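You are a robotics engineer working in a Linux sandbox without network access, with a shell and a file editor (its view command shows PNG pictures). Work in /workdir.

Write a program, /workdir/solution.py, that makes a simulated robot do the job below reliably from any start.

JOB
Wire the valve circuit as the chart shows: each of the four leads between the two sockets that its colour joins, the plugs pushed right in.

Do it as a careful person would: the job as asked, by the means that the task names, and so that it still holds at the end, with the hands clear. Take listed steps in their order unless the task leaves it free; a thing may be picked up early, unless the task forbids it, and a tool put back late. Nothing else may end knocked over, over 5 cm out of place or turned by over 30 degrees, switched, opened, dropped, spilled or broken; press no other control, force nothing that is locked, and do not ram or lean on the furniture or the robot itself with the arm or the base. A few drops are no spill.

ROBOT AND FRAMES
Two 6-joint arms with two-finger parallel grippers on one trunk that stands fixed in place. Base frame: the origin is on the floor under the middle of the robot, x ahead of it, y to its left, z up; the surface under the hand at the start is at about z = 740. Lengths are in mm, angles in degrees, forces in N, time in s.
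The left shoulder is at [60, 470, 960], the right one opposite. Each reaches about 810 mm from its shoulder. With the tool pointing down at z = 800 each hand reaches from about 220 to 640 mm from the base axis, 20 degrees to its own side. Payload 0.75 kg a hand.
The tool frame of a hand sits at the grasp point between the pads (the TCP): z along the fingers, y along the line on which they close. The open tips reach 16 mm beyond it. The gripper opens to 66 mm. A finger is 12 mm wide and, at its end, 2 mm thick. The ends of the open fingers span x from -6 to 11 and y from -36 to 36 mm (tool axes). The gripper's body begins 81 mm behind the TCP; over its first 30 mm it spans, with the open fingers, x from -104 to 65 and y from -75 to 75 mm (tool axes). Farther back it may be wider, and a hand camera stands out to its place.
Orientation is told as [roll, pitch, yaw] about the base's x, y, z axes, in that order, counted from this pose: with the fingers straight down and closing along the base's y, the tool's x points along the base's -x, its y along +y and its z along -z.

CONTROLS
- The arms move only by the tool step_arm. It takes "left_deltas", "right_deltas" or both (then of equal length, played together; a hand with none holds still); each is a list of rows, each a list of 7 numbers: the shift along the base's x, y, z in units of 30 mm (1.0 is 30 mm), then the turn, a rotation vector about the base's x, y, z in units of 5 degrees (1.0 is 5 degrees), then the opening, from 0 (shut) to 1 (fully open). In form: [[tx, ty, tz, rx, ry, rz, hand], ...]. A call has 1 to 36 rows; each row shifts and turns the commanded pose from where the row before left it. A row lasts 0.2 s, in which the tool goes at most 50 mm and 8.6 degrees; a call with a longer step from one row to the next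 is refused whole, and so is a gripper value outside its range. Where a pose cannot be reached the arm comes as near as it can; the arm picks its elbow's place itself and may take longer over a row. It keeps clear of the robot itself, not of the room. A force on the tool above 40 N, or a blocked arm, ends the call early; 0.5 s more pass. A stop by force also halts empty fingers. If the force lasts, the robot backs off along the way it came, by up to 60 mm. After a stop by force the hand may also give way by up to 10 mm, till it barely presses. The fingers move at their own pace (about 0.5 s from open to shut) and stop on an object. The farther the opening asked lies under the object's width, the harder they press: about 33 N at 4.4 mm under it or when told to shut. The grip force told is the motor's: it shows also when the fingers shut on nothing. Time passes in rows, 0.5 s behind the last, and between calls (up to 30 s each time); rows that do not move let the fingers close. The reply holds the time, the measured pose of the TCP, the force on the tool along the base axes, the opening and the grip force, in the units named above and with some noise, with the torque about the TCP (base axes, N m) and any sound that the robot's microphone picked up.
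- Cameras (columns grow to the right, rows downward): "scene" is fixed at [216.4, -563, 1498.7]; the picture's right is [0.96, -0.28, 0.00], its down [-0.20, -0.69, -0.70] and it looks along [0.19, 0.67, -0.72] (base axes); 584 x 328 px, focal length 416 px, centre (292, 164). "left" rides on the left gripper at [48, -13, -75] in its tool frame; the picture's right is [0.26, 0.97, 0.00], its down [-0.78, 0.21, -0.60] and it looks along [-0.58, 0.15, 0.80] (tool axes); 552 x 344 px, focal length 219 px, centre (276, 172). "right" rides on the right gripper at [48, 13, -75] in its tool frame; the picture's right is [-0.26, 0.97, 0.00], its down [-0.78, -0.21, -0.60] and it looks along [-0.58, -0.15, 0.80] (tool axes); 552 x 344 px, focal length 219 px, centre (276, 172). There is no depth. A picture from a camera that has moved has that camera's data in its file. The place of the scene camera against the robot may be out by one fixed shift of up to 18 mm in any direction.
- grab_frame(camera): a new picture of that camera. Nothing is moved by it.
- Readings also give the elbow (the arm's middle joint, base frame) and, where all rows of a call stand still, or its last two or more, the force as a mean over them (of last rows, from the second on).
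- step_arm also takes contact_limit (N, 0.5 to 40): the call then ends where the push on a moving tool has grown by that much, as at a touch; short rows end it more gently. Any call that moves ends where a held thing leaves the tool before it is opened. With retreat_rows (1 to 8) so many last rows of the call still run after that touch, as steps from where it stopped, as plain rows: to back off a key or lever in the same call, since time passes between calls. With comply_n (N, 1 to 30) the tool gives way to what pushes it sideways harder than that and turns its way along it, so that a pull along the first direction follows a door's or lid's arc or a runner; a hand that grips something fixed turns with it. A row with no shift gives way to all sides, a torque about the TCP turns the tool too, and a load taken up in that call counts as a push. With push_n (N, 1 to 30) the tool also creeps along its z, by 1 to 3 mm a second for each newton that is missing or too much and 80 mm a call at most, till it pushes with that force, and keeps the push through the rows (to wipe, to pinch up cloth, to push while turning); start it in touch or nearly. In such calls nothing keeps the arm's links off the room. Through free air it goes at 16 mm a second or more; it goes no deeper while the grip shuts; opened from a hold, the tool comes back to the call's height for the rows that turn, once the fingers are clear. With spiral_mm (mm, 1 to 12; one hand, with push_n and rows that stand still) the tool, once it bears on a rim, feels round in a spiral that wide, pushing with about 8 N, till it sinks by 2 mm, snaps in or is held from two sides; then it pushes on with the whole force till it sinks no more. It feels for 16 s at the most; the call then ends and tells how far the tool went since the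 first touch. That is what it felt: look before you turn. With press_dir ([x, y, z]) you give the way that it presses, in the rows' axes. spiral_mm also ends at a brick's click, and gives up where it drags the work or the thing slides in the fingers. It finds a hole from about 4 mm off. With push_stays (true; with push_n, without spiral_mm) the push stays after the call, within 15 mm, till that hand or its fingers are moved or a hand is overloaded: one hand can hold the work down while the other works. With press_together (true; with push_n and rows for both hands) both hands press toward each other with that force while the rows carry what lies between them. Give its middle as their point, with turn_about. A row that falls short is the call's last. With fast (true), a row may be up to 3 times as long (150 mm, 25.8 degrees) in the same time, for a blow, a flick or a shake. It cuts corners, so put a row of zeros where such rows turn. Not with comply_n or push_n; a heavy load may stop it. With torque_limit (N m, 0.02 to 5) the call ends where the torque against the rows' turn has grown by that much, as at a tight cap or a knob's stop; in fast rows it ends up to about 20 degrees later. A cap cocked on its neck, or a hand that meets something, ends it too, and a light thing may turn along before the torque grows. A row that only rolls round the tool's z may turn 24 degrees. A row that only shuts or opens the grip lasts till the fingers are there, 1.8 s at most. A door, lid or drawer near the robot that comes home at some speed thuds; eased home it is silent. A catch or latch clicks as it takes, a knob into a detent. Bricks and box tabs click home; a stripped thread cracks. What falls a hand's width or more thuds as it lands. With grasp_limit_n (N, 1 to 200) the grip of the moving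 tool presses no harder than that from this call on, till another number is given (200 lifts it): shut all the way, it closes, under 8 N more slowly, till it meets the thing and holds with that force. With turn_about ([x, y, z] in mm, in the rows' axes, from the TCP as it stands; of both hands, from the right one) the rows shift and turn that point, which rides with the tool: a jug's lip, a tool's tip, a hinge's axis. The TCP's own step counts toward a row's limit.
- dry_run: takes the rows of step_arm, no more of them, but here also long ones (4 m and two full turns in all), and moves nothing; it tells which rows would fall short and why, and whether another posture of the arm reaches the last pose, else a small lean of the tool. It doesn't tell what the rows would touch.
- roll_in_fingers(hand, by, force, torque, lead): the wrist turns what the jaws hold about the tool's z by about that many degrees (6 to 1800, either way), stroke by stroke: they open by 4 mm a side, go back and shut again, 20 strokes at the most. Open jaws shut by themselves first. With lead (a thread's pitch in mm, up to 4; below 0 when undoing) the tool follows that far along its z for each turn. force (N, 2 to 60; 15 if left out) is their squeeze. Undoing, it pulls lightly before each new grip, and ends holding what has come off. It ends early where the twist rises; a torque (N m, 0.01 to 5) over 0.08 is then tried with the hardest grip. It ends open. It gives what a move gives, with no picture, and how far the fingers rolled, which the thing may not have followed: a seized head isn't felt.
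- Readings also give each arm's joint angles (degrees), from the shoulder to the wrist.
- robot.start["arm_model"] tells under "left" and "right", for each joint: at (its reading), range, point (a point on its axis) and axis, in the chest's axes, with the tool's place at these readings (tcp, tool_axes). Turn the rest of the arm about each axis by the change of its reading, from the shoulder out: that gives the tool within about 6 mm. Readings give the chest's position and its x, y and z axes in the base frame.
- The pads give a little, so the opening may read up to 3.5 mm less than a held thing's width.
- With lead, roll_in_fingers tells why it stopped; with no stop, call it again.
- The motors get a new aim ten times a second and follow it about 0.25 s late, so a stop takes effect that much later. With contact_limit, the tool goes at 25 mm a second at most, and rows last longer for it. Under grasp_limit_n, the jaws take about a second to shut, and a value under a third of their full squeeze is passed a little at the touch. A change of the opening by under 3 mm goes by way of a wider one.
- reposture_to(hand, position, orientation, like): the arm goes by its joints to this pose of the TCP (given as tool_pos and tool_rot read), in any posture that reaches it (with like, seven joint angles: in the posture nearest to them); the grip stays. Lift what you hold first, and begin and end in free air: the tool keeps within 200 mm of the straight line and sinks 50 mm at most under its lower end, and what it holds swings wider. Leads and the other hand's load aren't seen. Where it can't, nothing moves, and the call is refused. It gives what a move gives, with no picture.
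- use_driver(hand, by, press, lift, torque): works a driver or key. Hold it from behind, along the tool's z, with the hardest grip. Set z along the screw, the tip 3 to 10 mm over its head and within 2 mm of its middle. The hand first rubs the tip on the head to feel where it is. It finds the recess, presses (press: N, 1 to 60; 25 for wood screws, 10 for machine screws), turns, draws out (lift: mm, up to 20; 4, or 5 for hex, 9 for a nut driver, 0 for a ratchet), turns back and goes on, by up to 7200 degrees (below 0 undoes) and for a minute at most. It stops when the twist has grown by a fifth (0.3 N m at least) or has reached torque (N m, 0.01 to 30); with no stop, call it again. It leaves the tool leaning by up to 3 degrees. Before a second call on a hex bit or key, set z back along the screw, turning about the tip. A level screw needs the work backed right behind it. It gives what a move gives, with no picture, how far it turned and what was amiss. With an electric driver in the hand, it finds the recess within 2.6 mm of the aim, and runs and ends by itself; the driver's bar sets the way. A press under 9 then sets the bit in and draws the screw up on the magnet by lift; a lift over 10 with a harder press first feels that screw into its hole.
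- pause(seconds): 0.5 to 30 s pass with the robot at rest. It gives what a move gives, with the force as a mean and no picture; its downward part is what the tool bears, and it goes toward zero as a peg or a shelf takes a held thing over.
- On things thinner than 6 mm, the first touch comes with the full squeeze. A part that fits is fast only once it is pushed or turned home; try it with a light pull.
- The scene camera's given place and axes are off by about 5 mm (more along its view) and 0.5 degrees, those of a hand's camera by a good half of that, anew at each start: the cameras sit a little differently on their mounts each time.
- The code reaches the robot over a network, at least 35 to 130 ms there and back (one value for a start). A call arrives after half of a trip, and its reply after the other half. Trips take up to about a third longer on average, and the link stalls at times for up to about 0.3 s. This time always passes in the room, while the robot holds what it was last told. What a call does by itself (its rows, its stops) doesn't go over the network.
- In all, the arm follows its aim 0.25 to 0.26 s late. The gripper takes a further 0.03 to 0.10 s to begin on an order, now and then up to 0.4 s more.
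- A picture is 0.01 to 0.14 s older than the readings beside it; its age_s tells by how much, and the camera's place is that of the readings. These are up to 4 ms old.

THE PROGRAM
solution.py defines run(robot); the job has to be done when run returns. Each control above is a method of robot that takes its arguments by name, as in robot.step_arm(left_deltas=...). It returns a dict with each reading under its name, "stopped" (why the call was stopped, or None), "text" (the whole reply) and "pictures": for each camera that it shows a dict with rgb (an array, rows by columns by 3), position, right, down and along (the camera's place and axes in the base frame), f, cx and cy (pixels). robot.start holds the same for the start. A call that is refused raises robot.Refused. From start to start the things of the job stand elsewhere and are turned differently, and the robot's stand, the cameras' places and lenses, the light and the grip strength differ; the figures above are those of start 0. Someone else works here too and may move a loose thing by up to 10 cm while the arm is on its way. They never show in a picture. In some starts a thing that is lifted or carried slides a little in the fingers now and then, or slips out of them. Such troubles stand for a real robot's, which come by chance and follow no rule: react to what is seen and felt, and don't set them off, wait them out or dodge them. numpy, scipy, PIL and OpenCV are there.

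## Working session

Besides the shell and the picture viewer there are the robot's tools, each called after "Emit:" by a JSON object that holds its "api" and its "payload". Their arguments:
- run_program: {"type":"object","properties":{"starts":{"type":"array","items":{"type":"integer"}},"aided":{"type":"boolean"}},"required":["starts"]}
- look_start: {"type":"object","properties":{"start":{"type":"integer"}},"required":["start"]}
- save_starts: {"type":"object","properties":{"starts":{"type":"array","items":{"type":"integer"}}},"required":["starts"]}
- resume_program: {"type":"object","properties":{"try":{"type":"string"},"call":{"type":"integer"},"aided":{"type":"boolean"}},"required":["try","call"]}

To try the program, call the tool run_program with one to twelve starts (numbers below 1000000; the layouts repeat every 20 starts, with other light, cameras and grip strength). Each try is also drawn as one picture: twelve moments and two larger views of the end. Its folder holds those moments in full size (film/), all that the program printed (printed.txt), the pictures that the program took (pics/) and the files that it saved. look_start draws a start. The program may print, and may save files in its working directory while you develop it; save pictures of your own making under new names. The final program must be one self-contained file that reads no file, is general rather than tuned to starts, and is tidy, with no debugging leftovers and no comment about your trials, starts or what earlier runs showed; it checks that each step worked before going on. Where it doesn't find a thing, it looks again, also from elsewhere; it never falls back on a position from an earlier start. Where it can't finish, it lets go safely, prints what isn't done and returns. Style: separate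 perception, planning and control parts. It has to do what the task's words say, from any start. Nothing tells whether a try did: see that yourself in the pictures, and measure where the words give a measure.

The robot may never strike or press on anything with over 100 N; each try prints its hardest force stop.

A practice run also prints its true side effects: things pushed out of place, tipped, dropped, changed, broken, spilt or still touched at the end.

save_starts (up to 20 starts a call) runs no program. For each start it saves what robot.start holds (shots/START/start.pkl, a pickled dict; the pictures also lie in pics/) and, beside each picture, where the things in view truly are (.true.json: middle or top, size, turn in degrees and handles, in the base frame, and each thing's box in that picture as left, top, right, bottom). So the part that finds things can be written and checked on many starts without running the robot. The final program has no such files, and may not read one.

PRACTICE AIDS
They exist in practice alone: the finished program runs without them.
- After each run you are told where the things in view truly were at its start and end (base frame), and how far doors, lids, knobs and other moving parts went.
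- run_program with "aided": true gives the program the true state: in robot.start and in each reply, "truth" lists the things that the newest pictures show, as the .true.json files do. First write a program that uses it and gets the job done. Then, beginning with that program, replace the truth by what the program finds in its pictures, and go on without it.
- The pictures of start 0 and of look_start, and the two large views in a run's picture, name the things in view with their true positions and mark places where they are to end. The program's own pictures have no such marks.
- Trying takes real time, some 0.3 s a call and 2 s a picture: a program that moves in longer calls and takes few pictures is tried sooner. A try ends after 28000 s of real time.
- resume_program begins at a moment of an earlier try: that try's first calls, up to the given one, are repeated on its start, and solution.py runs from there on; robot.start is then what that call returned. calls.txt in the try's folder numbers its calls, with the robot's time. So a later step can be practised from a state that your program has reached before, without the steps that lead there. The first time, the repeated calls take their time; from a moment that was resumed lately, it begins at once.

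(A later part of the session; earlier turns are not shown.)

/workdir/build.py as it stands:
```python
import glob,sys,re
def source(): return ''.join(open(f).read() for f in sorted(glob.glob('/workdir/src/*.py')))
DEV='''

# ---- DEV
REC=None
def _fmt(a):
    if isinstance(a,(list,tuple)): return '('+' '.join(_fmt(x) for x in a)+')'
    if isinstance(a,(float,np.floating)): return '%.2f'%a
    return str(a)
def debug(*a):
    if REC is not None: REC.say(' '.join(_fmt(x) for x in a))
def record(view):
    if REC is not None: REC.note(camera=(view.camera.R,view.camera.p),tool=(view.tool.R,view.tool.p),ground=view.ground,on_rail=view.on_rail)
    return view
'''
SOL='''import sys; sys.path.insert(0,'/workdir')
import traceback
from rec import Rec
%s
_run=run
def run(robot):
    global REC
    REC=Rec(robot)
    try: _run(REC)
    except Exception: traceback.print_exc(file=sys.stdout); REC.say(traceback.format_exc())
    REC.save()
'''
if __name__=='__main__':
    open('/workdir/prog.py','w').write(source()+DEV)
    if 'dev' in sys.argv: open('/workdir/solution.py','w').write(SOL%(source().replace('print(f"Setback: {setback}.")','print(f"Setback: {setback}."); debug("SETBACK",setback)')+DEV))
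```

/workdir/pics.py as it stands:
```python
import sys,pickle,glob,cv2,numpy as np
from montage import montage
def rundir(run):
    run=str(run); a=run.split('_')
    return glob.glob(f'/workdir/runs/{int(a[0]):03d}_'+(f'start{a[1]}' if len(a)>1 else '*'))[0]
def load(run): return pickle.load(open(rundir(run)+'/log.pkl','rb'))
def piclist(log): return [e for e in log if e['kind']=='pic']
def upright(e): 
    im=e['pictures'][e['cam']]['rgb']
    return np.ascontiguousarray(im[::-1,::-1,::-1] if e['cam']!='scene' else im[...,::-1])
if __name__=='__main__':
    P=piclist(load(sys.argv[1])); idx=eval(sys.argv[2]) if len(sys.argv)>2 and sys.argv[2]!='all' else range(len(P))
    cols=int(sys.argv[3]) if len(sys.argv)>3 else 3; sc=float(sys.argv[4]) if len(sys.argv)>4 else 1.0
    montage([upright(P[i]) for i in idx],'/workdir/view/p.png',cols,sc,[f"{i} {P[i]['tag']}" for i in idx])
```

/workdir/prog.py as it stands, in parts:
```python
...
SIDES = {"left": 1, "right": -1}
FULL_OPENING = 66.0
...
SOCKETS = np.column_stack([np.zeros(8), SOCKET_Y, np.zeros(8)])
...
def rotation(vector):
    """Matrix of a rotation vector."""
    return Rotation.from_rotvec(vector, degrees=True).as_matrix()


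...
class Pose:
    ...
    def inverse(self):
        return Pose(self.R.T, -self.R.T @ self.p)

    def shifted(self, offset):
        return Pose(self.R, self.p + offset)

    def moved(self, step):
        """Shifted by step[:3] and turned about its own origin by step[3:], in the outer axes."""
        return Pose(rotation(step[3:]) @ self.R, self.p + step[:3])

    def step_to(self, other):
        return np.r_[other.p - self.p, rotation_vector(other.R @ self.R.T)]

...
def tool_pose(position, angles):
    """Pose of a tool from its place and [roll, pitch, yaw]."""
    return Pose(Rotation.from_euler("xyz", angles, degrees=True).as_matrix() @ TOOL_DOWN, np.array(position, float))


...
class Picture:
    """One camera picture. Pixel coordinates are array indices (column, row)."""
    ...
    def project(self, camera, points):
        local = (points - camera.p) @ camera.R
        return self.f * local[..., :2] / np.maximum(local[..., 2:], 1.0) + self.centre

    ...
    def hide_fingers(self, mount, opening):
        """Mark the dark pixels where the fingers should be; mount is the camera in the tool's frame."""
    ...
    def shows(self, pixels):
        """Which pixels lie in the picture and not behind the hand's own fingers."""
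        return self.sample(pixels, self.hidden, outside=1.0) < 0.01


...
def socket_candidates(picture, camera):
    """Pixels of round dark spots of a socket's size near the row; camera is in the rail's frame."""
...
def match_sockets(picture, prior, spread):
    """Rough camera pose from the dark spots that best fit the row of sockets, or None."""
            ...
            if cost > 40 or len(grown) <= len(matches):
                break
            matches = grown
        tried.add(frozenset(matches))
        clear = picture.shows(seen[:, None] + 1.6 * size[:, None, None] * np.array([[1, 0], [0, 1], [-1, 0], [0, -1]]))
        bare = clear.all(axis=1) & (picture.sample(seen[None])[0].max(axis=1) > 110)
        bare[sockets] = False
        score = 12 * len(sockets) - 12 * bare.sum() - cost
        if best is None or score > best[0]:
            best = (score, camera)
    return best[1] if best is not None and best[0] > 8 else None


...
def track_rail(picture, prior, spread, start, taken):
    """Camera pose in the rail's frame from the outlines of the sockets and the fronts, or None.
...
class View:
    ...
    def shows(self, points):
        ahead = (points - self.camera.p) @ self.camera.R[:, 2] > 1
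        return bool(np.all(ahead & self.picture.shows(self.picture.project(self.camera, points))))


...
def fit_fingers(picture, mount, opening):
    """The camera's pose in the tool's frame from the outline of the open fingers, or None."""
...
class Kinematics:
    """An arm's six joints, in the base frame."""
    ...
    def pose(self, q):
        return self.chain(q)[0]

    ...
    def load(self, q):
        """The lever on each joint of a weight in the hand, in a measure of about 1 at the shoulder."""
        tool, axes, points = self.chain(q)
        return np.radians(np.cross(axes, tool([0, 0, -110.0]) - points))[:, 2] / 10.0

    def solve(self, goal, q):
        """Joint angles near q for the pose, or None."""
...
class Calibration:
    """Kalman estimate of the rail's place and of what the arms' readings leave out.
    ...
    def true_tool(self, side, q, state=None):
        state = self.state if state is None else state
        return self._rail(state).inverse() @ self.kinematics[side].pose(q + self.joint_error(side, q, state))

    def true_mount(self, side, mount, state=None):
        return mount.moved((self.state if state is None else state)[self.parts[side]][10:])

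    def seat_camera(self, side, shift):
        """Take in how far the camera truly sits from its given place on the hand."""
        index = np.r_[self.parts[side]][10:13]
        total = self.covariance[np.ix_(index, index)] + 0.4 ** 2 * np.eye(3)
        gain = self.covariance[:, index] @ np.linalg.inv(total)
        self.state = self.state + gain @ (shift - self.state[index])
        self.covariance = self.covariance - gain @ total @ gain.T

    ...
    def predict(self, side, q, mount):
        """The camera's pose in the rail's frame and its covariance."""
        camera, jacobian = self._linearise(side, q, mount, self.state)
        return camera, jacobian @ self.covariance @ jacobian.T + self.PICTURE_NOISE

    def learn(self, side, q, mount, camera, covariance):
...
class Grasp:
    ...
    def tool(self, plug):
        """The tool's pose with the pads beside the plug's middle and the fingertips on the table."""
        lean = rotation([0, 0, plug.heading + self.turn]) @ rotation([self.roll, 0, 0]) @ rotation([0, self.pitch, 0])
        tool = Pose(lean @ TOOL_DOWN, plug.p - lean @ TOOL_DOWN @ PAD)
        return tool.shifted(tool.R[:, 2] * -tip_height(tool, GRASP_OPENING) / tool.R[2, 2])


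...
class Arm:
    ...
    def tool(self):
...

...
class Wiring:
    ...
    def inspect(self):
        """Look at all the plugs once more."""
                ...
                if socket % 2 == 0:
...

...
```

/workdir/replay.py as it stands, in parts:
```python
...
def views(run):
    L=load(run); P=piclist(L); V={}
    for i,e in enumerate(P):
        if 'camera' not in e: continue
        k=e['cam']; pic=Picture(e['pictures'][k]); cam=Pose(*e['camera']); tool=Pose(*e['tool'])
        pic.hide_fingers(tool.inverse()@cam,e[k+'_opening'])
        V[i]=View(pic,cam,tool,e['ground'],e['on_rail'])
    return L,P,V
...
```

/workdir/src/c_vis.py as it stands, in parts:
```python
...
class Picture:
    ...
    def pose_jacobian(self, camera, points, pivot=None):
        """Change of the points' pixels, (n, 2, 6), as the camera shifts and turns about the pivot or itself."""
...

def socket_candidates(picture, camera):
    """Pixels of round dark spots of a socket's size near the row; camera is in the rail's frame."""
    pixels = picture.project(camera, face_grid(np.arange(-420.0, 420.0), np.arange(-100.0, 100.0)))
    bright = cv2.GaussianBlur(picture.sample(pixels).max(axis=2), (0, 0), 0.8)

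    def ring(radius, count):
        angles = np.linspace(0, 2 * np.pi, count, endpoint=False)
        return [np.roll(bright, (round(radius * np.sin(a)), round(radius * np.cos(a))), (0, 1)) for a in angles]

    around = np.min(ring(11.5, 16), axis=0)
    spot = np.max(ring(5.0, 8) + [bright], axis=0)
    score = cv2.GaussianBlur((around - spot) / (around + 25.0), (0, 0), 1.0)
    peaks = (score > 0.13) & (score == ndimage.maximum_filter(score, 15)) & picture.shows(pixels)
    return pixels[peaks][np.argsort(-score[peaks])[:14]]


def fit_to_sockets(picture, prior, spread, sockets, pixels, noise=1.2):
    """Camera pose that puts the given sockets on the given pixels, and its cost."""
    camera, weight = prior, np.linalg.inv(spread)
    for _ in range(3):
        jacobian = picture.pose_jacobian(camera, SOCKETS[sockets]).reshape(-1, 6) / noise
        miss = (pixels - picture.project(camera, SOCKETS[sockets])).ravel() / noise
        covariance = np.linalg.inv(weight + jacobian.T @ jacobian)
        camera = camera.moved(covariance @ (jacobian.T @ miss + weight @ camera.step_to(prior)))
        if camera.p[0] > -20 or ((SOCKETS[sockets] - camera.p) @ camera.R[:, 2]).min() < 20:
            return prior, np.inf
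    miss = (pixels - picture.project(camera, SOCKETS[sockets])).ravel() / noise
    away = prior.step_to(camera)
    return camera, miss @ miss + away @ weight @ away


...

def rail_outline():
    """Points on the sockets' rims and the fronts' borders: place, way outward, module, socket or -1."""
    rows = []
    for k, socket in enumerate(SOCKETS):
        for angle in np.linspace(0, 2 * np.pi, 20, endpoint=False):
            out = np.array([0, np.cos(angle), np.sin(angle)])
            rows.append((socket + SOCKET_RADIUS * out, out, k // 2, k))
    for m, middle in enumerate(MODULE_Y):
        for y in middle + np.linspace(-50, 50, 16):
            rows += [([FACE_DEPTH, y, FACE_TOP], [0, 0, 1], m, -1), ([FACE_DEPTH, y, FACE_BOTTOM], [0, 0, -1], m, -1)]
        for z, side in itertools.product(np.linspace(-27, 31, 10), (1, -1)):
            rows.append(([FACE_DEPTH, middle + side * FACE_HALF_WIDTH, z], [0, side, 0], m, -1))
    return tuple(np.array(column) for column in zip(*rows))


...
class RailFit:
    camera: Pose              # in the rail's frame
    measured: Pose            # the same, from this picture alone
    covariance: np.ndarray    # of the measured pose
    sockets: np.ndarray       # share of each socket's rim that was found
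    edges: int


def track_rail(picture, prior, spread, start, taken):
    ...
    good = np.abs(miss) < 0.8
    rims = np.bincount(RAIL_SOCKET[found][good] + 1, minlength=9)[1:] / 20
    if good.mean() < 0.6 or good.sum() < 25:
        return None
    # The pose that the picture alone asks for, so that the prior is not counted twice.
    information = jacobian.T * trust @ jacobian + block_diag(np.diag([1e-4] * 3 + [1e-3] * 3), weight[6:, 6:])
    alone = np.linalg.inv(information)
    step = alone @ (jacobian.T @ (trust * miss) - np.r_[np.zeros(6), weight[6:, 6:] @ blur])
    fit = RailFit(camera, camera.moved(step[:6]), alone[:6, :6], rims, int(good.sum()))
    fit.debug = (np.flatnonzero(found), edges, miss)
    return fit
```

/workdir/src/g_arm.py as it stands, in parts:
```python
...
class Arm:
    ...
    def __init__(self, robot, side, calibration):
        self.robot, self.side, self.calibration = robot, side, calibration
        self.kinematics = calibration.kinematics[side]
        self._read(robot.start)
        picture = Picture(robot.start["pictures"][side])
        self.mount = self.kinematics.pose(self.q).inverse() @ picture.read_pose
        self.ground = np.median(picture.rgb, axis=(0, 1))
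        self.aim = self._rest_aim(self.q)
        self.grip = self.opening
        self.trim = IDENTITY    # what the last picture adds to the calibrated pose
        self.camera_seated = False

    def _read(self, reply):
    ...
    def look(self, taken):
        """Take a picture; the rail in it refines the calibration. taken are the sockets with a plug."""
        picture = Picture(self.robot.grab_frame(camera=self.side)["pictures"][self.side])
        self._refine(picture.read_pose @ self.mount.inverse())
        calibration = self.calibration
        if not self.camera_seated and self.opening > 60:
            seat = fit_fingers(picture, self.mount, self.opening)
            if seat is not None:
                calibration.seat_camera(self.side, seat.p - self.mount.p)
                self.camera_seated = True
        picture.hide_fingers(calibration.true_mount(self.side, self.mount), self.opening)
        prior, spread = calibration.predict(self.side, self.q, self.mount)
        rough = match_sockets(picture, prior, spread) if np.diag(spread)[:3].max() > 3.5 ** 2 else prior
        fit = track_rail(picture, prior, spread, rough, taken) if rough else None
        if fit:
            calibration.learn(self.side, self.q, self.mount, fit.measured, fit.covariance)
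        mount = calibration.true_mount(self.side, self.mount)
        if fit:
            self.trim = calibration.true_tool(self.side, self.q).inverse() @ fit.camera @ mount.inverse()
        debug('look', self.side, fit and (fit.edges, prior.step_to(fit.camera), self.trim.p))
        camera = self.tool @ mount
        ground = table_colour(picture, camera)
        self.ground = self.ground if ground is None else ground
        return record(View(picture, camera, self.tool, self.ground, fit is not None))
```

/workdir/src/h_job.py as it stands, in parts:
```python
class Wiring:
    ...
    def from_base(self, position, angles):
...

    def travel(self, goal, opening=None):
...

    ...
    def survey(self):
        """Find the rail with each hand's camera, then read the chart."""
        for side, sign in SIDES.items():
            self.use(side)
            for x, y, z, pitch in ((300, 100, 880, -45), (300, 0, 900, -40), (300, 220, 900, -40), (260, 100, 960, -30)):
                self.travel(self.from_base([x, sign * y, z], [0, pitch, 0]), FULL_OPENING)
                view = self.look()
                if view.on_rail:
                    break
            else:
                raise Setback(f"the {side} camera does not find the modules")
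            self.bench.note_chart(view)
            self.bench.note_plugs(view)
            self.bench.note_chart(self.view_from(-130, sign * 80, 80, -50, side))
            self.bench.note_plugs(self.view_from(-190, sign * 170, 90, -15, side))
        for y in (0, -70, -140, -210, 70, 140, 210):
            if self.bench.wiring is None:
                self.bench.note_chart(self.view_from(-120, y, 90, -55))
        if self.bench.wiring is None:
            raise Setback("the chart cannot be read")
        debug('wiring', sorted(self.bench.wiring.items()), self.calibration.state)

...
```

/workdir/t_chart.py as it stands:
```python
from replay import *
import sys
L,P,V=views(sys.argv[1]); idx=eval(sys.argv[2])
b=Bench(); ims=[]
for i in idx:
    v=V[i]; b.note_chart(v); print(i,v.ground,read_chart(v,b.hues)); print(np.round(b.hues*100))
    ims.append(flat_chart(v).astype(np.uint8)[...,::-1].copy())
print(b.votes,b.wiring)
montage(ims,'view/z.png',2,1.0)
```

View /workdir/view/p.png

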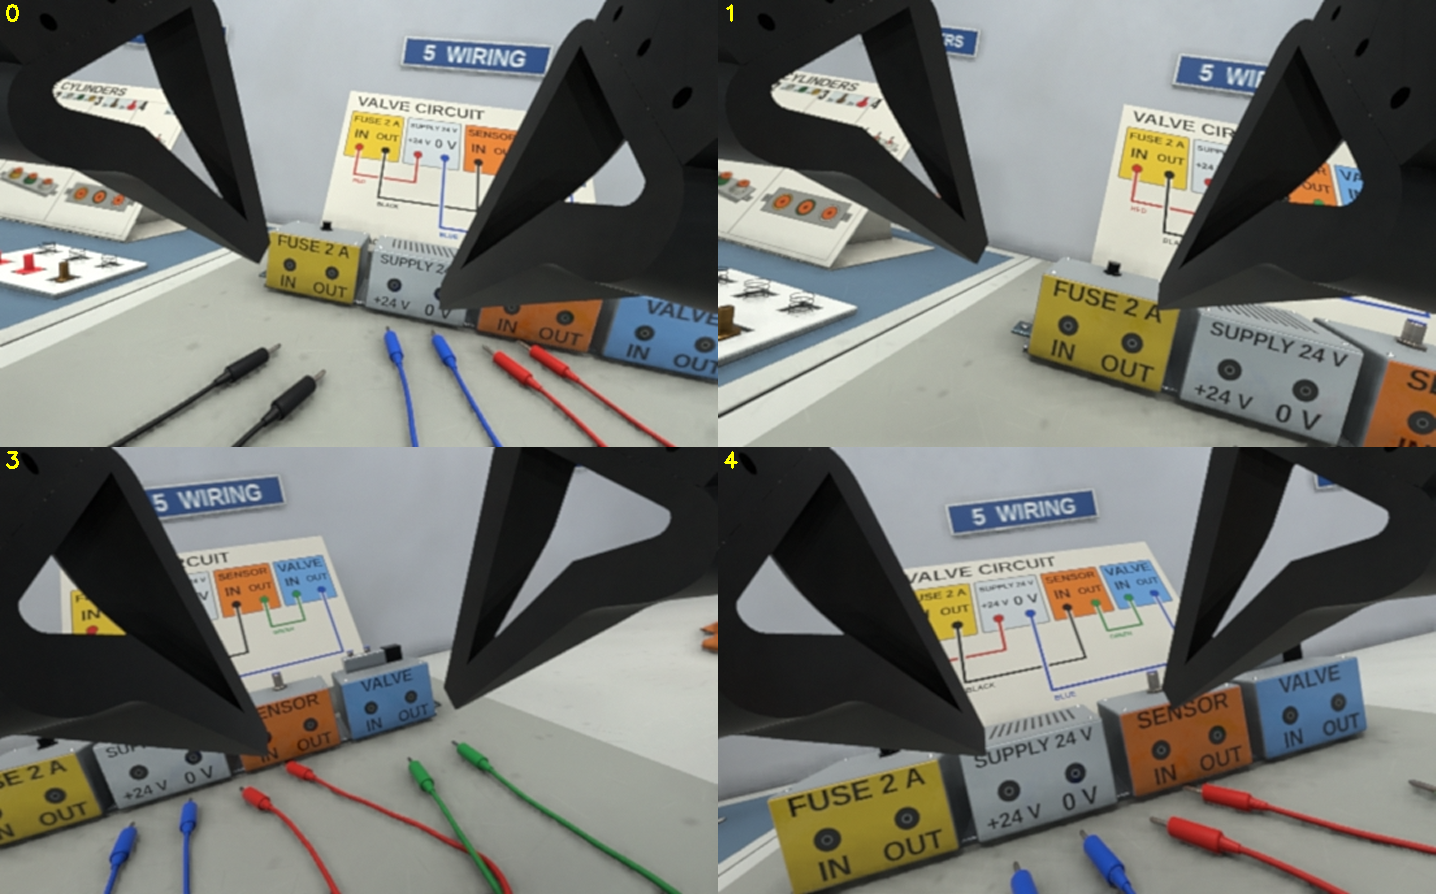

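```bash
cd /workdir && cat > t_view.py <<'EOF'
from replay import *
L,P,V=views(13)
chest=Pose(np.transpose(L[0]['chest axes']),np.array(L[0]['chest position']))
K={k:Kinematics(L[0]['arm_model'][k],chest) for k in SIDES}
print(K['left'].limits, K['left'].length,K['left'].shoulder,K['left'].wrist)
import json,glob
R=[]
for s in range(20):
    T=json.load(open(f'shots/{s}/pics/000_scene.true.json'))
    if s==0: print(T if isinstance(T,list) else T.keys())
EOF
python3 t_view.py | cut -c1-3000
```

```text
[[-175.  175.]
 [-104.   70.]
 [   2.  178.]
 [-175.  175.]
 [-105.  126.]
 [-175.  175.]] 605.8538785297874 [ 59.9 469.9 959.9] [  -0.1    0.  -199.7]
dict_keys(['time_s', 'things'])
```

```bash
cd /workdir && cat > t_view.py <<'EOF'
from replay import *
L,P,V=views(13)
chest=Pose(np.transpose(L[0]['chest axes']),np.array(L[0]['chest position']))
K={k:Kinematics(L[0]['arm_model'][k],chest) for k in SIDES}
import json,glob
for s in range(20):
    T=json.load(open(f'shots/{s}/pics/000_scene.true.json'))['things']
    if s==0: print([t['name'] for t in T]); print(T[0])
    print(s,[(t['name'][:8],np.round(t.get('centre',t.get('top'))[:2]).astype(int).tolist(),round(t['yaw'])) for t in T if 'plug' not in t['name'] and 'lead' not in t['name']][:6])
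EOF
python3 t_view.py | cut -c1-900
```

```text
['red lead', 'red plug', 'red plug', 'black lead', 'black plug', 'black plug', 'green lead', 'green plug', 'green plug', 'blue lead', 'blue plug', 'blue plug', 'end cap', 'small piston', 'end cap', 'cap stand']
{'name': 'red lead', 'centre': [374.0, -108.0, 744.0], 'corners': [[472.0, -79.0, 746.0], [448.0, -38.0, 746.0], [298.0, -126.0, 748.0], [316.0, -166.0, 745.0]], 'top_z': 748.0, 'box': [272, 213, 346, 280]}
0 [('end cap', [330, 427], -20), ('small pi', [447, 429], -90), ('end cap', [330, 485], -55), ('cap stan', [330, 485], -90)]
1 [('end cap', [330, 427], -20), ('small pi', [447, 429], -90), ('end cap', [330, 485], -55), ('cap stan', [330, 485], -90)]
2 [('end cap', [330, 477], -20), ('small pi', [447, 479], -90), ('end cap', [330, 535], -55), ('cap stan', [330, 535], -90)]
3 [('end cap', [330, 427], -20), ('small pi', [447, 429], -90)]
4 [('end cap', [330, 427], -20), ('small pi', [447, 429], -90), ('wiring c', [734, 19], -96)]
5 [('end cap', [330, 427], -20), ('small pi', [447, 429], -90), ('end cap', [330, 485], -55), ('large pi', [447, 475], -90)]
6 [('end cap', [330, 427], -20), ('end cap', [330, 485], -55), ('cap stan', [330, 485], -90), ('wiring c', [759, 43], -88)]
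7 [('end cap', [330, 427], -20), ('small pi', [447, 429], -90), ('coil spr', [493, 429], 50), ('wiring c', [730, 78], -86)]
8 [('end cap', [330, 377], -20), ('small pi', [447, 379], -90), ('end cap', [330, 435], -55), ('cap stan', [330, 435], -90)]
9 [('end cap', [330, 327], -20), ('wiring c', [735, -27], -89)]
10 [('end cap', [330, 427], -20), ('end cap', [330, 485], -55), ('cap stan', [330, 485], -90)]
11 [('end cap', [330, 427], -20), ('small pi', [447, 429], -90), ('end cap', [330, 485], -55), ('coil spr', [493, 429], 50)]
12 [('end cap', [330, 427], -20), ('small pi', [447, 429], -90), ('end cap', [330, 485], -55), ('large pi', [447, 475], -90)]
13 [('end cap', [330, 527], -20), ('end cap', [330, 585], -55), ('cap stan', [330, 585], -90), ('small pa', [470, 575], -90)]
14 [('end cap', [330, 427], -20), ('small pi', [447, 429], -90), ('wiring c', [723, 63], -87), ('end cap', [330, 485], -55)]
15 [('end cap', [330, 377], -20), ('small pi', [447, 379], -90), ('coil spr', [493, 379], 50), ('end cap', [330, 435], -55)]
16 [('end cap', [330, 427], -20), ('small pi', [447, 429], -90), ('end cap', [330, 485], -55), ('cap stan', [330, 485], -90)]
17 [('wiring c', [706, -80], -84), ('end cap', [280, 327], -20), ('small pi', [397, 329], -90), ('coil spr', [443, 329], 50)]
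18 [('end cap', [330, 427], -20), ('small pi', [447, 429], -90), ('end cap', [330, 485], -55), ('large pi', [447, 475], -90)]
19 [('end cap', [330, 327], -20), ('small pi', [447, 329], -90), ('end cap', [330, 385], -55), ('cap stan', [330, 385], -90)]
```

```bash
cd /workdir && cat > t_view.py <<'EOF'
from replay import *
L,P,V=views(13)
chest=Pose(np.transpose(L[0]['chest axes']),np.array(L[0]['chest position']))
K={k:Kinematics(L[0]['arm_model'][k],chest) for k in SIDES}
rng=np.random.default_rng(0)
rails=[Pose(rotation([0,0,rng.uniform(-6,6)]),np.array([rng.uniform(480,570),rng.uniform(-110,130),780])) for _ in range(150)]
errs=rng.normal(size=(150,6))*[8,8,8,3,3,3]
for side,i in (('left',0),('right',3)):
    v=V[i]; mount=v.tool.inverse()@v.camera; pic=v.picture; out=[]; sg=SIDES[side]
    for x in (260,300,340,380):
      for y in (-40,0,40,80):
        for z in (900,940,980):
          for pitch in (-30,-40,-50,-60):
            for yaw in (0,-10):
              t=tool_pose([x,sg*y,z],[0,pitch,sg*yaw]); k=K[side]
              spare=k.length-np.linalg.norm(t(k.wrist)-k.shoulder)
              q=k.solve(t,k.zero)
              if spare<40 or q is None or (q<k.limits[:,0]+9).any() or (q>k.limits[:,1]-9).any(): continue
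              ok=0;size=[]
              for r,e in zip(rails,errs):
                cam=t.moved(e)@mount; pts=r(SOCKETS[:,None]+np.array([[0,12,12],[0,-12,12],[0,12,-12],[0,-12,-12]]))
                ok+=pic.shows(pic.project(cam,pts)).all(); size.append(np.linalg.norm(r(SOCKETS)-cam.p,axis=1).max())
              out.append((ok/150,x,y,z,pitch,yaw,round(np.mean(size)),round(spare)))
    out.sort(reverse=True); print(side); [print(o) for o in out[:12]]
EOF
python3 t_view.py | cut -c1-900
```

```text
left
(np.float64(0.9933333333333333), 260, 40, 940, -50, -10, 489, 185)
(np.float64(0.9933333333333333), 260, 0, 940, -50, -10, 489, 147)
(np.float64(0.9733333333333334), 300, 0, 980, -40, -10, 481, 113)
(np.float64(0.9666666666666667), 300, 40, 980, -40, -10, 481, 149)
(np.float64(0.9666666666666667), 260, 80, 940, -50, -10, 498, 223)
(np.float64(0.9666666666666667), 260, 0, 900, -60, -10, 472, 163)
(np.float64(0.9533333333333334), 260, 0, 980, -50, -10, 504, 136)
(np.float64(0.9533333333333334), 260, -40, 940, -50, 0, 499, 82)
(np.float64(0.9466666666666667), 300, 80, 980, -40, -10, 490, 184)
(np.float64(0.9466666666666667), 300, -40, 980, -40, 0, 492, 56)
(np.float64(0.9466666666666667), 260, -40, 940, -50, -10, 495, 108)
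(np.float64(0.94), 300, 40, 940, -50, -10, 460, 179)
right
(np.float64(0.9733333333333334), 260, 80, 940, -50, -10, 507, 223)
(np.float64(0.9733333333333334), 260, 0, 940, -50, -10, 486, 147)
(np.float64(0.9666666666666667), 260, 40, 940, -50, -10, 493, 185)
(np.float64(0.96), 300, 40, 980, -40, -10, 486, 148)
(np.float64(0.9466666666666667), 300, 0, 980, -40, -10, 479, 112)
(np.float64(0.9466666666666667), 260, 0, 900, -60, -10, 470, 163)
(np.float64(0.9466666666666667), 260, -40, 940, -50, -10, 486, 108)
(np.float64(0.9466666666666667), 260, -40, 900, -60, -10, 469, 123)
(np.float64(0.9333333333333333), 260, -40, 980, -50, -10, 501, 98)
(np.float64(0.9266666666666666), 260, -40, 980, -40, 0, 507, 62)
(np.float64(0.92), 300, -40, 940, -50, -10, 457, 102)
(np.float64(0.9133333333333333), 300, 0, 940, -50, -10, 458, 141)
```

```bash
cd /workdir && cat > t_match.py <<'EOF'
from replay import *
L,P,V=views(13)
chest=Pose(np.transpose(L[0]['chest axes']),np.array(L[0]['chest position']))
K={k:Kinematics(L[0]['arm_model'][k],chest) for k in SIDES}
cal=Calibration(K); e=P[0]; k='left'; pic=V[0].picture
mount=K[k].pose(K[k].solve(tool_pose(L[0][k+'_tool_pos'],L[0][k+'_tool_rot']),K[k].zero)).inverse()@Picture(L[0]['pictures'][k]).read_pose
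q=K[k].solve(pic.read_pose@mount.inverse(),np.array(e[k+'_joint angles'])[K[k].joints])
prior,spread=cal.predict(k,q,mount)
c=socket_candidates(pic,prior); print(c); print(pic.project(prior,SOCKETS)); print(pic.project(V[0].camera.shifted([0,124,0]),SOCKETS))
im=pic.rgb.astype(np.uint8)[...,::-1].copy(); im[pic.hidden>0]=(90,0,0); im=cv2.resize(im,None,fx=2,fy=2)
for p in c: cv2.circle(im,tuple((2*p+.5).astype(int)),10,(0,0,255),1)
cv2.imwrite('view/z.png',im[::-1,::-1])
EOF
python3 t_match.py
```

```text
[[248.4 124.1]
 [296.3 133.4]
 [ 55.7  86.9]
 [116.9  98.6]
 [328.6 139.7]]
[[328.1 142.7]
 [296.8 135.4]
 [250.3 124.6]
 [215.2 116.4]
 [162.9 104.3]
 [123.3  95.1]
 [ 64.1  81.3]
 [ 19.   70.8]]
[[328.5 139.7]
 [296.2 133.4]
 [248.1 124.2]
 [211.9 117.2]
 [157.8 106.8]
 [116.8  98.9]
 [ 55.5  87.1]
 [  8.9  78.1]]
```

View /workdir/view/z.png

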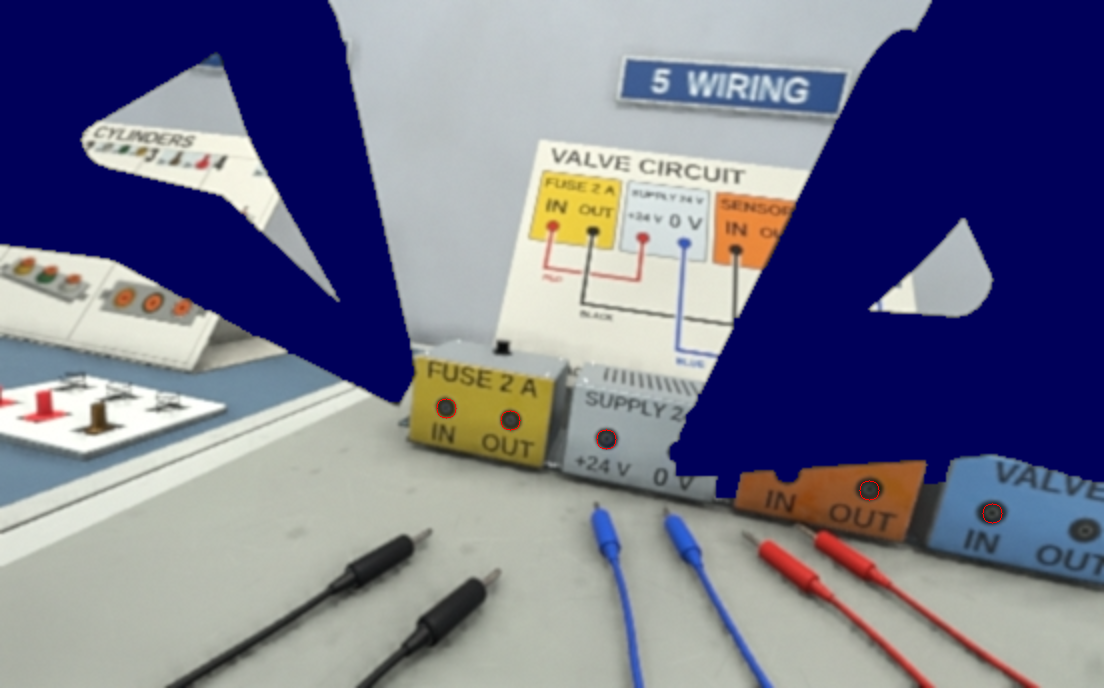

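```bash
cd /workdir && cat >> t_match.py <<'EOF'
import inspect
src=inspect.getsource(match_sockets).replace("        if best is None or score","        print(sorted((int(a),int(b)) for a,b in matches),round(cost,1),bare.sum(),round(score,1))\n        if best is None or score")
exec(src)
match_sockets(pic,prior,spread)
print(np.sqrt(np.diag(spread)))
EOF
python3 t_match.py | tail -40
```

```text
[(2, 7), (4, 4)] 38841.9 5 -38877.9
[(2, 7), (4, 5)] 1339139.0 0 -1339115.0
[(2, 7), (4, 6)] inf 1 -inf
[(3, 0), (4, 1)] inf 3 -inf
[(3, 0), (4, 2)] inf 3 -inf
[(3, 0), (4, 3)] inf 3 -inf
[(3, 1), (4, 0)] inf 3 -inf
[(3, 1), (4, 2)] inf 3 -inf
[(3, 1), (4, 3)] inf 3 -inf
[(3, 1), (4, 4)] inf 3 -inf
[(3, 2), (4, 0)] inf 3 -inf
[(3, 2), (4, 1)] inf 3 -inf
[(3, 2), (4, 3)] 22391.5 6 -22439.5
[(3, 2), (4, 4)] inf 3 -inf
[(3, 2), (4, 5)] inf 2 -inf
[(3, 3), (4, 0)] 755.8 0 -731.8
[(3, 3), (4, 1)] inf 3 -inf
[(3, 3), (4, 2)] inf 3 -inf
[(3, 3), (4, 4)] inf 3 -inf
[(3, 3), (4, 5)] inf 2 -inf
[(3, 3), (4, 6)] inf 2 -inf
[(3, 4), (4, 1)] 19.2 2 -19.2
[(3, 4), (4, 2)] inf 3 -inf
[(3, 4), (4, 3)] inf 3 -inf
[(3, 4), (4, 5)] inf 2 -inf
[(3, 4), (4, 6)] inf 2 -inf
[(3, 4), (4, 7)] inf 2 -inf
[(3, 5), (4, 2)] 1031.5 3 -1043.5
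[(3, 5), (4, 3)] inf 2 -inf
[(3, 5), (4, 4)] inf 2 -inf
[(3, 5), (4, 6)] inf 1 -inf
[(3, 5), (4, 7)] inf 1 -inf
[(3, 6), (4, 3)] 272.2 2 -272.2
[(3, 6), (4, 4)] 41043.8 0 -41019.8
[(3, 6), (4, 5)] inf 1 -inf
[(3, 6), (4, 7)] inf 1 -inf
[(3, 7), (4, 4)] 4018.9 5 -4054.9
[(3, 7), (4, 5)] 47308.2 0 -47284.2
[(3, 7), (4, 6)] inf 1 -inf
[ 42.9 105.8   9.5   3.3   3.2   7.3]
```

```bash
cd /workdir && python3 t_match.py | grep '^\[(' | awk '{print $NF, $0}' | grep -v inf | sort -g -r | head
```

```text
59.5 [(0, 2), (1, 1), (2, 6), (3, 5), (4, 0)] 0.5 0 59.5
34.2 [(0, 0), (2, 4), (3, 3)] 1.8 0 34.2
33.9 [(0, 4), (1, 3), (3, 7), (4, 2)] 2.1 1 33.9
25.9 [(0, 1), (1, 0), (2, 4)] 10.1 0 25.9
22.3 [(0, 4), (1, 3), (4, 2)] 1.7 1 22.3
17.9 [(2, 2), (3, 1)] 6.1 0 17.9
13.7 [(0, 3), (1, 2), (2, 6)] 10.3 1 13.7
12.0 [(0, 2), (2, 5), (3, 4)] 12.0 1 12.0
11.7 [(0, 3), (1, 2), (3, 5)] 12.3 1 11.7
11.7 [(0, 2), (1, 1), (4, 0)] 0.3 2 11.7
```

```bash
cd /workdir && cat > t_match.py <<'EOF'
from replay import *
L,P,V=views(13)
chest=Pose(np.transpose(L[0]['chest axes']),np.array(L[0]['chest position']))
K={k:Kinematics(L[0]['arm_model'][k],chest) for k in SIDES}
cal=Calibration(K); e=P[0]; k='left'; pic=Picture(e['pictures'][k])
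mount=K[k].pose(K[k].solve(tool_pose(L[0][k+'_tool_pos'],L[0][k+'_tool_rot']),K[k].zero)).inverse()@Picture(L[0]['pictures'][k]).read_pose
q=K[k].solve(pic.read_pose@mount.inverse(),np.array(e[k+'_joint angles'])[K[k].joints])
seat=fit_fingers(pic,mount,e[k+'_opening']); print(seat.p-mount.p); cal.seat_camera(k,seat.p-mount.p)
pic.hide_fingers(cal.true_mount(k,mount),e[k+'_opening'])
prior,spread=cal.predict(k,q,mount)
c=socket_candidates(pic,prior); print(c)
import inspect
src=inspect.getsource(match_sockets).replace("        if best is None or score","        if score>10: print(sorted((int(a),int(b)) for a,b in matches),round(cost,1),bare.sum(),round(score,1))\n        if best is None or score")
exec(src)
m=match_sockets(pic,prior,spread); print(prior.step_to(m))
f=track_rail(pic,prior,spread,m,set()); print(prior.step_to(f.camera),f.edges)
EOF
python3 t_match.py
```

```text
[-1.  -3.  -3.1]
[[ 55.7  87.4]
 [248.5 123.9]
 [296.2 133.1]
 [328.3 139.4]]
[(1, 2), (2, 1), (3, 0)] 0.3 2 11.7
[(0, 6), (1, 3), (2, 2)] 11.2 1 12.8
[(1, 4), (2, 3), (3, 2)] 1.6 1 22.4
[   2.1 -103.7   -2.2    1.    -0.    -3. ]
[   9.9 -119.3   -1.8    2.1    0.7   -0.5] 165
```

```bash
cd /workdir && python3 - <<'EOF'
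import re
s=open('src/c_vis.py').read()
a=s.index('def fit_to_sockets'); b=s.index('def rail_outline')
s=s[:a]+'''def fit_to_sockets(picture, prior, spread, sockets, pixels):
    """Camera pose that puts the given sockets on the given pixels, its covariance and its cost."""
    camera, weight = prior, np.linalg.inv(spread)
    for _ in range(3):
        jacobian = picture.pose_jacobian(camera, SOCKETS[sockets]).reshape(-1, 6) / SPOT_NOISE
        miss = (pixels - picture.project(camera, SOCKETS[sockets])).ravel() / SPOT_NOISE
        covariance = np.linalg.inv(weight + jacobian.T @ jacobian)
        camera = camera.moved(covariance @ (jacobian.T @ miss + weight @ camera.step_to(prior)))
        if camera.p[0] > -20 or ((SOCKETS[sockets] - camera.p) @ camera.R[:, 2]).min() < 20:
            return prior, spread, np.inf
    miss = (pixels - picture.project(camera, SOCKETS[sockets])).ravel() / SPOT_NOISE
    away = prior.step_to(camera)
    return camera, covariance, miss @ miss + away @ weight @ away


def match_sockets(picture, prior, spread):
    """Rough camera pose from the dark spots that best fit the row of sockets, or None."""
    spots = socket_candidates(picture, prior)

    def surprise(camera, covariance):
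        """Squared distance of each spot from each socket, in standard deviations."""
        jacobian = picture.pose_jacobian(camera, SOCKETS)
        gate = np.linalg.inv(jacobian @ covariance @ jacobian.transpose(0, 2, 1) + SPOT_NOISE ** 2 * np.eye(2))
        gaps = spots[:, None] - picture.project(camera, SOCKETS)
        return np.einsum("ski,kij,skj->sk", gaps, gate, gaps)

    best, best_score = None, 8.0
    for (a, i), (b, j) in itertools.permutations(np.argwhere(surprise(prior, spread) < 25), 2):
        chosen, sockets = [a, b], [i, j]
        while a != b and 0 < j - i < 3:
            camera, covariance, cost = fit_to_sockets(picture, prior, spread, sockets, spots[chosen])
            if 12 * len(sockets) - cost > best_score:
                best, best_score = camera, 12 * len(sockets) - cost
            others = surprise(camera, covariance)
            others[chosen] = others[:, sockets] = np.inf
            if cost > 40 or others.min() > 12:
                break
            spot, socket = np.unravel_index(others.argmin(), others.shape)
            chosen, sockets = chosen + [spot], sockets + [socket]
    return best


'''+s[b:]
s=s.replace('''spot = np.max(ring(5.0, 8) + [bright], axis=0)''','''spot = np.max(ring(5.2, 8) + [0.8 * bright], axis=0)''')
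s=s.replace('''def socket_candidates(''','''SPOT_NOISE = 1.2    # pixels


def socket_candidates(''')
s=s.replace('''    sockets: np.ndarray       # share of each socket's rim that was found
    edges: int
''','''    whole: bool               # whether both end modules show, so that no module is taken for another
    edges: int
''')
s=s.replace('''alone[:6, :6], rims, int(good.sum()))''','''alone[:6, :6], min(rims[:2].max(), rims[-2:].max()) > 0.4, int(good.sum()))''')
open('src/c_vis.py','w').write(s)
s=open('src/g_arm.py').read()
s=s.replace('''        self.camera_seated = False
''','''        self.camera_seated = self.rail_found = False
''')
s=s.replace('''        if fit:
            calibration.learn(self.side, self.q, self.mount, fit.measured, fit.covariance)
        mount = calibration.true_mount(self.side, self.mount)
        if fit:
            self.trim = calibration.true_tool(self.side, self.q).inverse() @ fit.camera @ mount.inverse()
        debug('look', self.side, fit and (fit.edges, prior.step_to(fit.camera), self.trim.p))
''','''        on_rail = fit is not None and (self.rail_found or fit.whole)
        if on_rail:
            self.rail_found = True
            calibration.learn(self.side, self.q, self.mount, fit.measured, fit.covariance)
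        mount = calibration.true_mount(self.side, self.mount)
        if on_rail:
            self.trim = calibration.true_tool(self.side, self.q).inverse() @ fit.camera @ mount.inverse()
        debug('look', self.side, fit and (fit.edges, fit.whole, prior.step_to(fit.camera), self.trim.p))
''').replace("self.ground, fit is not None))","self.ground, on_rail))")
open('src/g_arm.py','w').write(s)
s=open('src/h_job.py').read()
s=s.replace('''            for x, y, z, pitch in ((300, 100, 880, -45), (300, 0, 900, -40), (300, 220, 900, -40), (260, 100, 960, -30)):
                self.travel(self.from_base([x, sign * y, z], [0, pitch, 0]), FULL_OPENING)
''','''            for x, y, z, yaw in ((290, 30, 935, -10), (260, -20, 910, -20), (300, 150, 930, 0), (240, 40, 960, -10)):
                self.travel(self.from_base([x, sign * y, z], [0, -50, sign * yaw]), FULL_OPENING)
''')
open('src/h_job.py','w').write(s)
EOF
cat > t_match.py <<'EOF'
from replay import *
import time
for run in sys.argv[1:]:
  L=load(run); P=piclist(L)
  chest=Pose(np.transpose(L[0]['chest axes']),np.array(L[0]['chest position']))
  K={k:Kinematics(L[0]['arm_model'][k],chest) for k in SIDES}
  for i,e in enumerate(P[:14]):
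    k=e['cam']
    if k=='scene' or e[k+'_opening']<60: continue
    cal=Calibration(K); pic=Picture(e['pictures'][k]); t=time.time()
    mount=K[k].pose(K[k].solve(tool_pose(L[0][k+'_tool_pos'],L[0][k+'_tool_rot']),K[k].zero)).inverse()@Picture(L[0]['pictures'][k]).read_pose
    q=K[k].solve(pic.read_pose@mount.inverse(),np.array(e[k+'_joint angles'])[K[k].joints])
    seat=fit_fingers(pic,mount,e[k+'_opening'])
    if seat: cal.seat_camera(k,seat.p-mount.p)
    pic.hide_fingers(cal.true_mount(k,mount),e[k+'_opening'])
    prior,spread=cal.predict(k,q,mount)
    m=match_sockets(pic,prior,spread); f=m and track_rail(pic,prior,spread,m,set())
    if f: cal.learn(k,q,mount,f.measured,f.covariance)
    print(run,i,k,len(socket_candidates(pic,prior)),f and (f.whole,f.edges,cal.state[:4]),round(time.time()-t,1))
EOF
python3 build.py dev && python3 t_match.py 13 7_2 7_9
```

```text
13 0 left 4 (np.True_, 219, array([519.9,   4.1, 780. ,   0.7])) 0.2
13 1 left 4 (np.False_, 192, array([518. ,  -1.9, 780. ,  -0.4])) 0.2
13 2 left 0 None 0.1
13 3 right 6 (np.True_, 218, array([520.2,   6.1, 780. ,   0.6])) 0.3
13 4 right 8 (np.True_, 313, array([519.9,   6. , 780. ,   0.3])) 0.5
13 5 right 3 (np.False_, 143, array([521.3,   7.7, 780. ,   0.5])) 0.2
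13 6 left 5 (np.False_, 214, array([519.4,  -1.1, 780. ,  -0.3])) 0.3
13 7 left 6 (np.False_, 237, array([519.3,  -0.1, 780. ,   0.1])) 0.4
13 8 right 7 (np.True_, 259, array([521. ,   6.6, 780. ,   0.4])) 0.4
13 9 right 5 (np.False_, 216, array([521.3,   7.9, 780. ,   0.8])) 0.3
13 10 left 4 (np.False_, 167, array([517.7,  -3.1, 780. ,  -0.7])) 0.2
13 11 left 2 (np.False_, 102, array([517.4,  -3.4, 780. ,  -0.8])) 0.2
13 12 left 2 None 0.1
7_2 0 left 6 (np.True_, 242, array([525.6,  60.2, 780. ,   1.4])) 0.3
7_2 1 left 5 (np.True_, 253, array([526.9,  61.5, 780. ,   1.4])) 0.2
7_2 2 left 7 (np.True_, 280, array([528.7,  60.1, 780. ,   1.3])) 0.4
7_2 3 left 8 (np.True_, 321, array([526.8,  59.4, 780. ,   1.3])) 0.6
7_2 4 left 5 (np.False_, 153, array([528.4,  58. , 780. ,   0.7])) 0.2
7_2 5 left 4 (np.False_, 165, array([531.2,  57.4, 780. ,   1.3])) 0.2
7_2 6 left 5 (np.False_, 203, array([530.1,  58.8, 780. ,   1.3])) 0.3
7_2 7 left 2 (np.False_, 81, array([529.4,  57.2, 780. ,   0.9])) 0.1
7_2 8 left 2 (np.False_, 78, array([528.5,  56.2, 780. ,   1.1])) 0.1
7_2 9 left 3 (np.False_, 108, array([529.1,  55.1, 780. ,   0.6])) 0.2
7_2 10 left 3 (np.False_, 152, array([526.9,  58.5, 780. ,   1.4])) 0.2
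7_2 11 left 5 (np.False_, 213, array([523.6,  58.4, 780. ,   1.5])) 0.3
7_2 12 left 5 (np.False_, 212, array([528.4,  60.2, 780. ,   1.7])) 0.3
7_2 13 left 3 (np.False_, 154, array([526. ,  59.7, 780. ,   1.6])) 0.2
7_9 0 left 3 (np.False_, 130, array([514.9,  31.6, 780. ,   1.1])) 0.2
7_9 1 left 7 (np.False_, 227, array([512.7,  21.9, 780. ,  -0.7])) 0.5
7_9 2 left 4 (np.False_, 163, array([513.1,  22. , 780. ,  -0.9])) 0.2
7_9 3 left 4 (np.False_, 196, array([513.2,  20.2, 780. ,  -1.1])) 0.3
7_9 4 left 2 None 0.1
7_9 5 left 1 None 0.1
7_9 6 left 2 (np.False_, 79, array([511. ,  20.8, 780. ,  -1. ])) 0.1
7_9 7 left 0 None 0.1
7_9 8 left 2 (np.False_, 79, array([516.5,  25.4, 780. ,   1.8])) 0.1
7_9 9 left 2 (np.False_, 89, array([515.6,  25.1, 780. ,   1.5])) 0.2
7_9 10 left 2 (np.False_, 87, array([513.1,  29.5, 780. ,   2.3])) 0.2
7_9 11 left 2 (np.False_, 102, array([511.9,  29.9, 780. ,   1.1])) 0.1
7_9 12 left 3 (np.False_, 129, array([518.1,  32.1, 780. ,   1.6])) 0.2
7_9 13 left 1 None 0.1
```

Emit:
{"api": "run_program", "payload": {"starts": [0]}}

```text
start 0: the program ran to its end; ended at 53 s after 32 calls; force stops 0; side effects: none; picture: runs/014_start0/film.png
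truly, at the start (base frame, mm): red lead middle [374.0, -108.0, 744.0]; red plug middle [471.0, -23.0, 746.0], turned -56.0 degrees; red plug middle [495.0, -64.0, 746.0], turned -57.0 degrees; black lead middle [271.0, 211.0, 743.0]; black plug middle [398.0, 186.0, 746.0], turned -112.0 degrees; black plug middle [380.0, 142.0, 746.0], turned -112.0 degrees; green lead middle [300.0, -195.0, 743.0]; green plug middle [425.0, -170.0, 747.0], turned -95.0 degrees; green plug middle [428.0, -223.0, 746.0], turned -90.0 degrees; blue lead middle [347.0, 27.0, 743.0]; blue plug middle [464.0, 82.0, 746.0], turned -76.0 degrees; blue plug middle [476.0, 36.0, 746.0], turned -76.0 degrees; end cap middle [330.0, 427.0, 764.0], turned -20.0 degrees; small piston middle [447.0, 429.0, 755.0], turned -90.0 degrees; end cap middle [330.0, 485.0, 764.0], turned -55.0 degrees; cap stand middle [330.0, 485.0, 752.0], turned -90.0 degrees
truly, at the end (base frame, mm): red lead middle [374.0, -108.0, 744.0]; red plug middle [471.0, -23.0, 746.0], turned -56.0 degrees; red plug middle [495.0, -64.0, 746.0], turned -57.0 degrees; black lead middle [271.0, 211.0, 743.0]; black plug middle [398.0, 186.0, 746.0], turned -112.0 degrees; black plug middle [380.0, 142.0, 746.0], turned -112.0 degrees; green lead middle [300.0, -195.0, 743.0]; green plug middle [425.0, -170.0, 747.0], turned -95.0 degrees; blue lead middle [347.0, 27.0, 743.0]; blue plug middle [464.0, 82.0, 746.0], turned -76.0 degrees; blue plug middle [476.0, 36.0, 746.0], turned -76.0 degrees; end cap middle [330.0, 427.0, 764.0], turned -20.0 degrees; end cap middle [330.0, 485.0, 764.0], turned -55.0 degrees; cap stand middle [330.0, 485.0, 752.0], turned -90.0 degrees; end cap middle [330.0, 543.0, 764.0], turned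 -90.0 degrees; coil spring middle [493.0, 429.0, 752.0], turned 50.0 degrees
Giving up: the chart cannot be read.
Not done: sockets [0, 1, 2, 3, 4, 5, 6, 7]
```

```bash
cd /workdir && cut -c1-250 runs/014_start0/debug.txt; python3 t_chart.py 14 "[0,1,3,4,6,7,8,10]" | tr '\n' ' ' | sed 's/np.int64//g'
```

```text
[3 p0 t5] look left (326 True [11.3  5.5 -1.1  2.3  0.7 -0.5] [ 0. -0.  0.])
[3 p0 t5] seen ((red [-56. -25.] 34 0.96) (red [-32. -66.] 32 0.87) (black [  69. -267.] 131 0.34) (blue [-52.  34.] 14 0.73) (blue [-64.  81.] 14 0.74))
[5 p1 t8] look left (257 True [-2.1  1.7 -0.2  0.   0.2 -0.2] [ 0.  -0.1 -0.1])
[7 p2 t11] look left (100 False [ 0.1 -0.2 -0.   0.   0.1 -0.1] [ 0.  -0.1  0. ])
[7 p2 t11] seen ((black [-147.  141.] -22 0.96) (black [-129.  186.] -21 0.93))
[10 p3 t17] look right (331 True [-8.  -1.8 -2.2  1.2  3.1 -2.2] [ 0. -0.  0.])
[10 p3 t17] seen ((red [-56. -25.] 34 0.96) (red [-31. -65.] 33 0.84) (black [ 62. 259.] 47 0.40) (blue [-52.  35.] 15 0.72) (blue [-63.  81.] 14 0.71) (green [ -99. -222.] 0 0.91) (green [-101. -169.] -4 0.92))
[12 p4 t20] look right (245 False [-1.7 -1.2 -0.4 -0.   0.1 -0. ] [ 0.1 -0.1 -0.3])
[14 p5 t22] look right (100 False [ 0.7  0.1  0.7  0.2 -0.3  0.1] [-0.2  0.  -0.1])
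[14 p5 t22] seen ((blue [-63.  82.] 15 0.62) (green [ -99. -222.] 0 0.93) (green [-102. -169.] -5 0.93))
[17 p6 t29] look left (295 True [-0.3  1.1  0.5 -0.   0.   0. ] [ 0.   0.5 -0.4])
[20 p7 t37] look right (227 False [-0.6  0.  -0.2  0.   0.1 -0. ] [ 0.3 -0.1 -0.2])
[22 p8 t39] look right (181 False [ 0.1  0.6 -0.   0.  -0.1  0. ] [-0.   0.4 -0. ])
[24 p9 t40] look right (135 False [0.1 0.6 0.2 0.  0.1 0. ] [0.  0.5 0. ])
[27 p10 t47] look left (244 False [-0.4 -0.4  0.1 -0.   0.1 -0. ] [ 0.2 -0.3 -0.2])
[29 p11 t49] look left (202 False [-0.3 -0.7  0.1 -0.1  0.1 -0.1] [ 0.1 -0.6 -0.1])
[31 p12 t50] look left (145 False [ 0.3 -0.9 -0.2 -0.   0.1 -0.1] [ 0.2 -0.7  0.3])
0 [180.8 184.1 172.4] [((0), 'red'), ((1), 'black'), ((4), 'black'), ((5), 'green')] [[73. 64. 24.]  [54. 57. 62.]  [84. 48. 25.]  [37. 54. 76.]] 1 [172.3 175.4 163.8] [((0), 'red'), ((1), 'black')] [[73. 64. 24.]  [54. 57. 62.]  [84. 48. 25.]  [36. 54. 76.]] 3 [147.3 148.9 140.9] [] [[73. 64. 24.]  [54. 57. 62.]  [85. 47. 24.]  [37. 54. 76.]] 4 [147.6 149.3 140.8] [((4), 'black'), ((5), 'green')] [[73. 64. 23.]  [54. 57. 62.]  [84. 48. 24.]  [36. 53. 76.]] 6 [165.2 168.5 159.5] [((0), 'red'), ((1), 'black'), ((4), 'black'), ((5), 'green')] [[73. 64. 24.]  [54. 57. 61.]  [84. 47. 25.]  [37. 54. 75.]] 7 [149.7 152.3 144.3] [((4), 'black'), ((5), 'green')] [[73. 64. 23.]  [55. 57. 61.]  [85. 47. 24.]  [37. 53. 76.]] 8 [151.3 154.1 146. ] [] [[73. 64. 23.]  [55. 57. 61.]  [85. 47. 23.]  [37. 53. 76.]] 10 [171.4 174.7 162.1] [((0), 'red'), ((1), 'black')] [[73. 64. 24.]  [54. 57. 62.]  [84. 48. 25.]  [37. 53. 76.]] Counter({((0), 'red'): 4, ((1), 'black'): 4, ((4), 'black'): 4, ((5), 'green'): 4}) None 
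```

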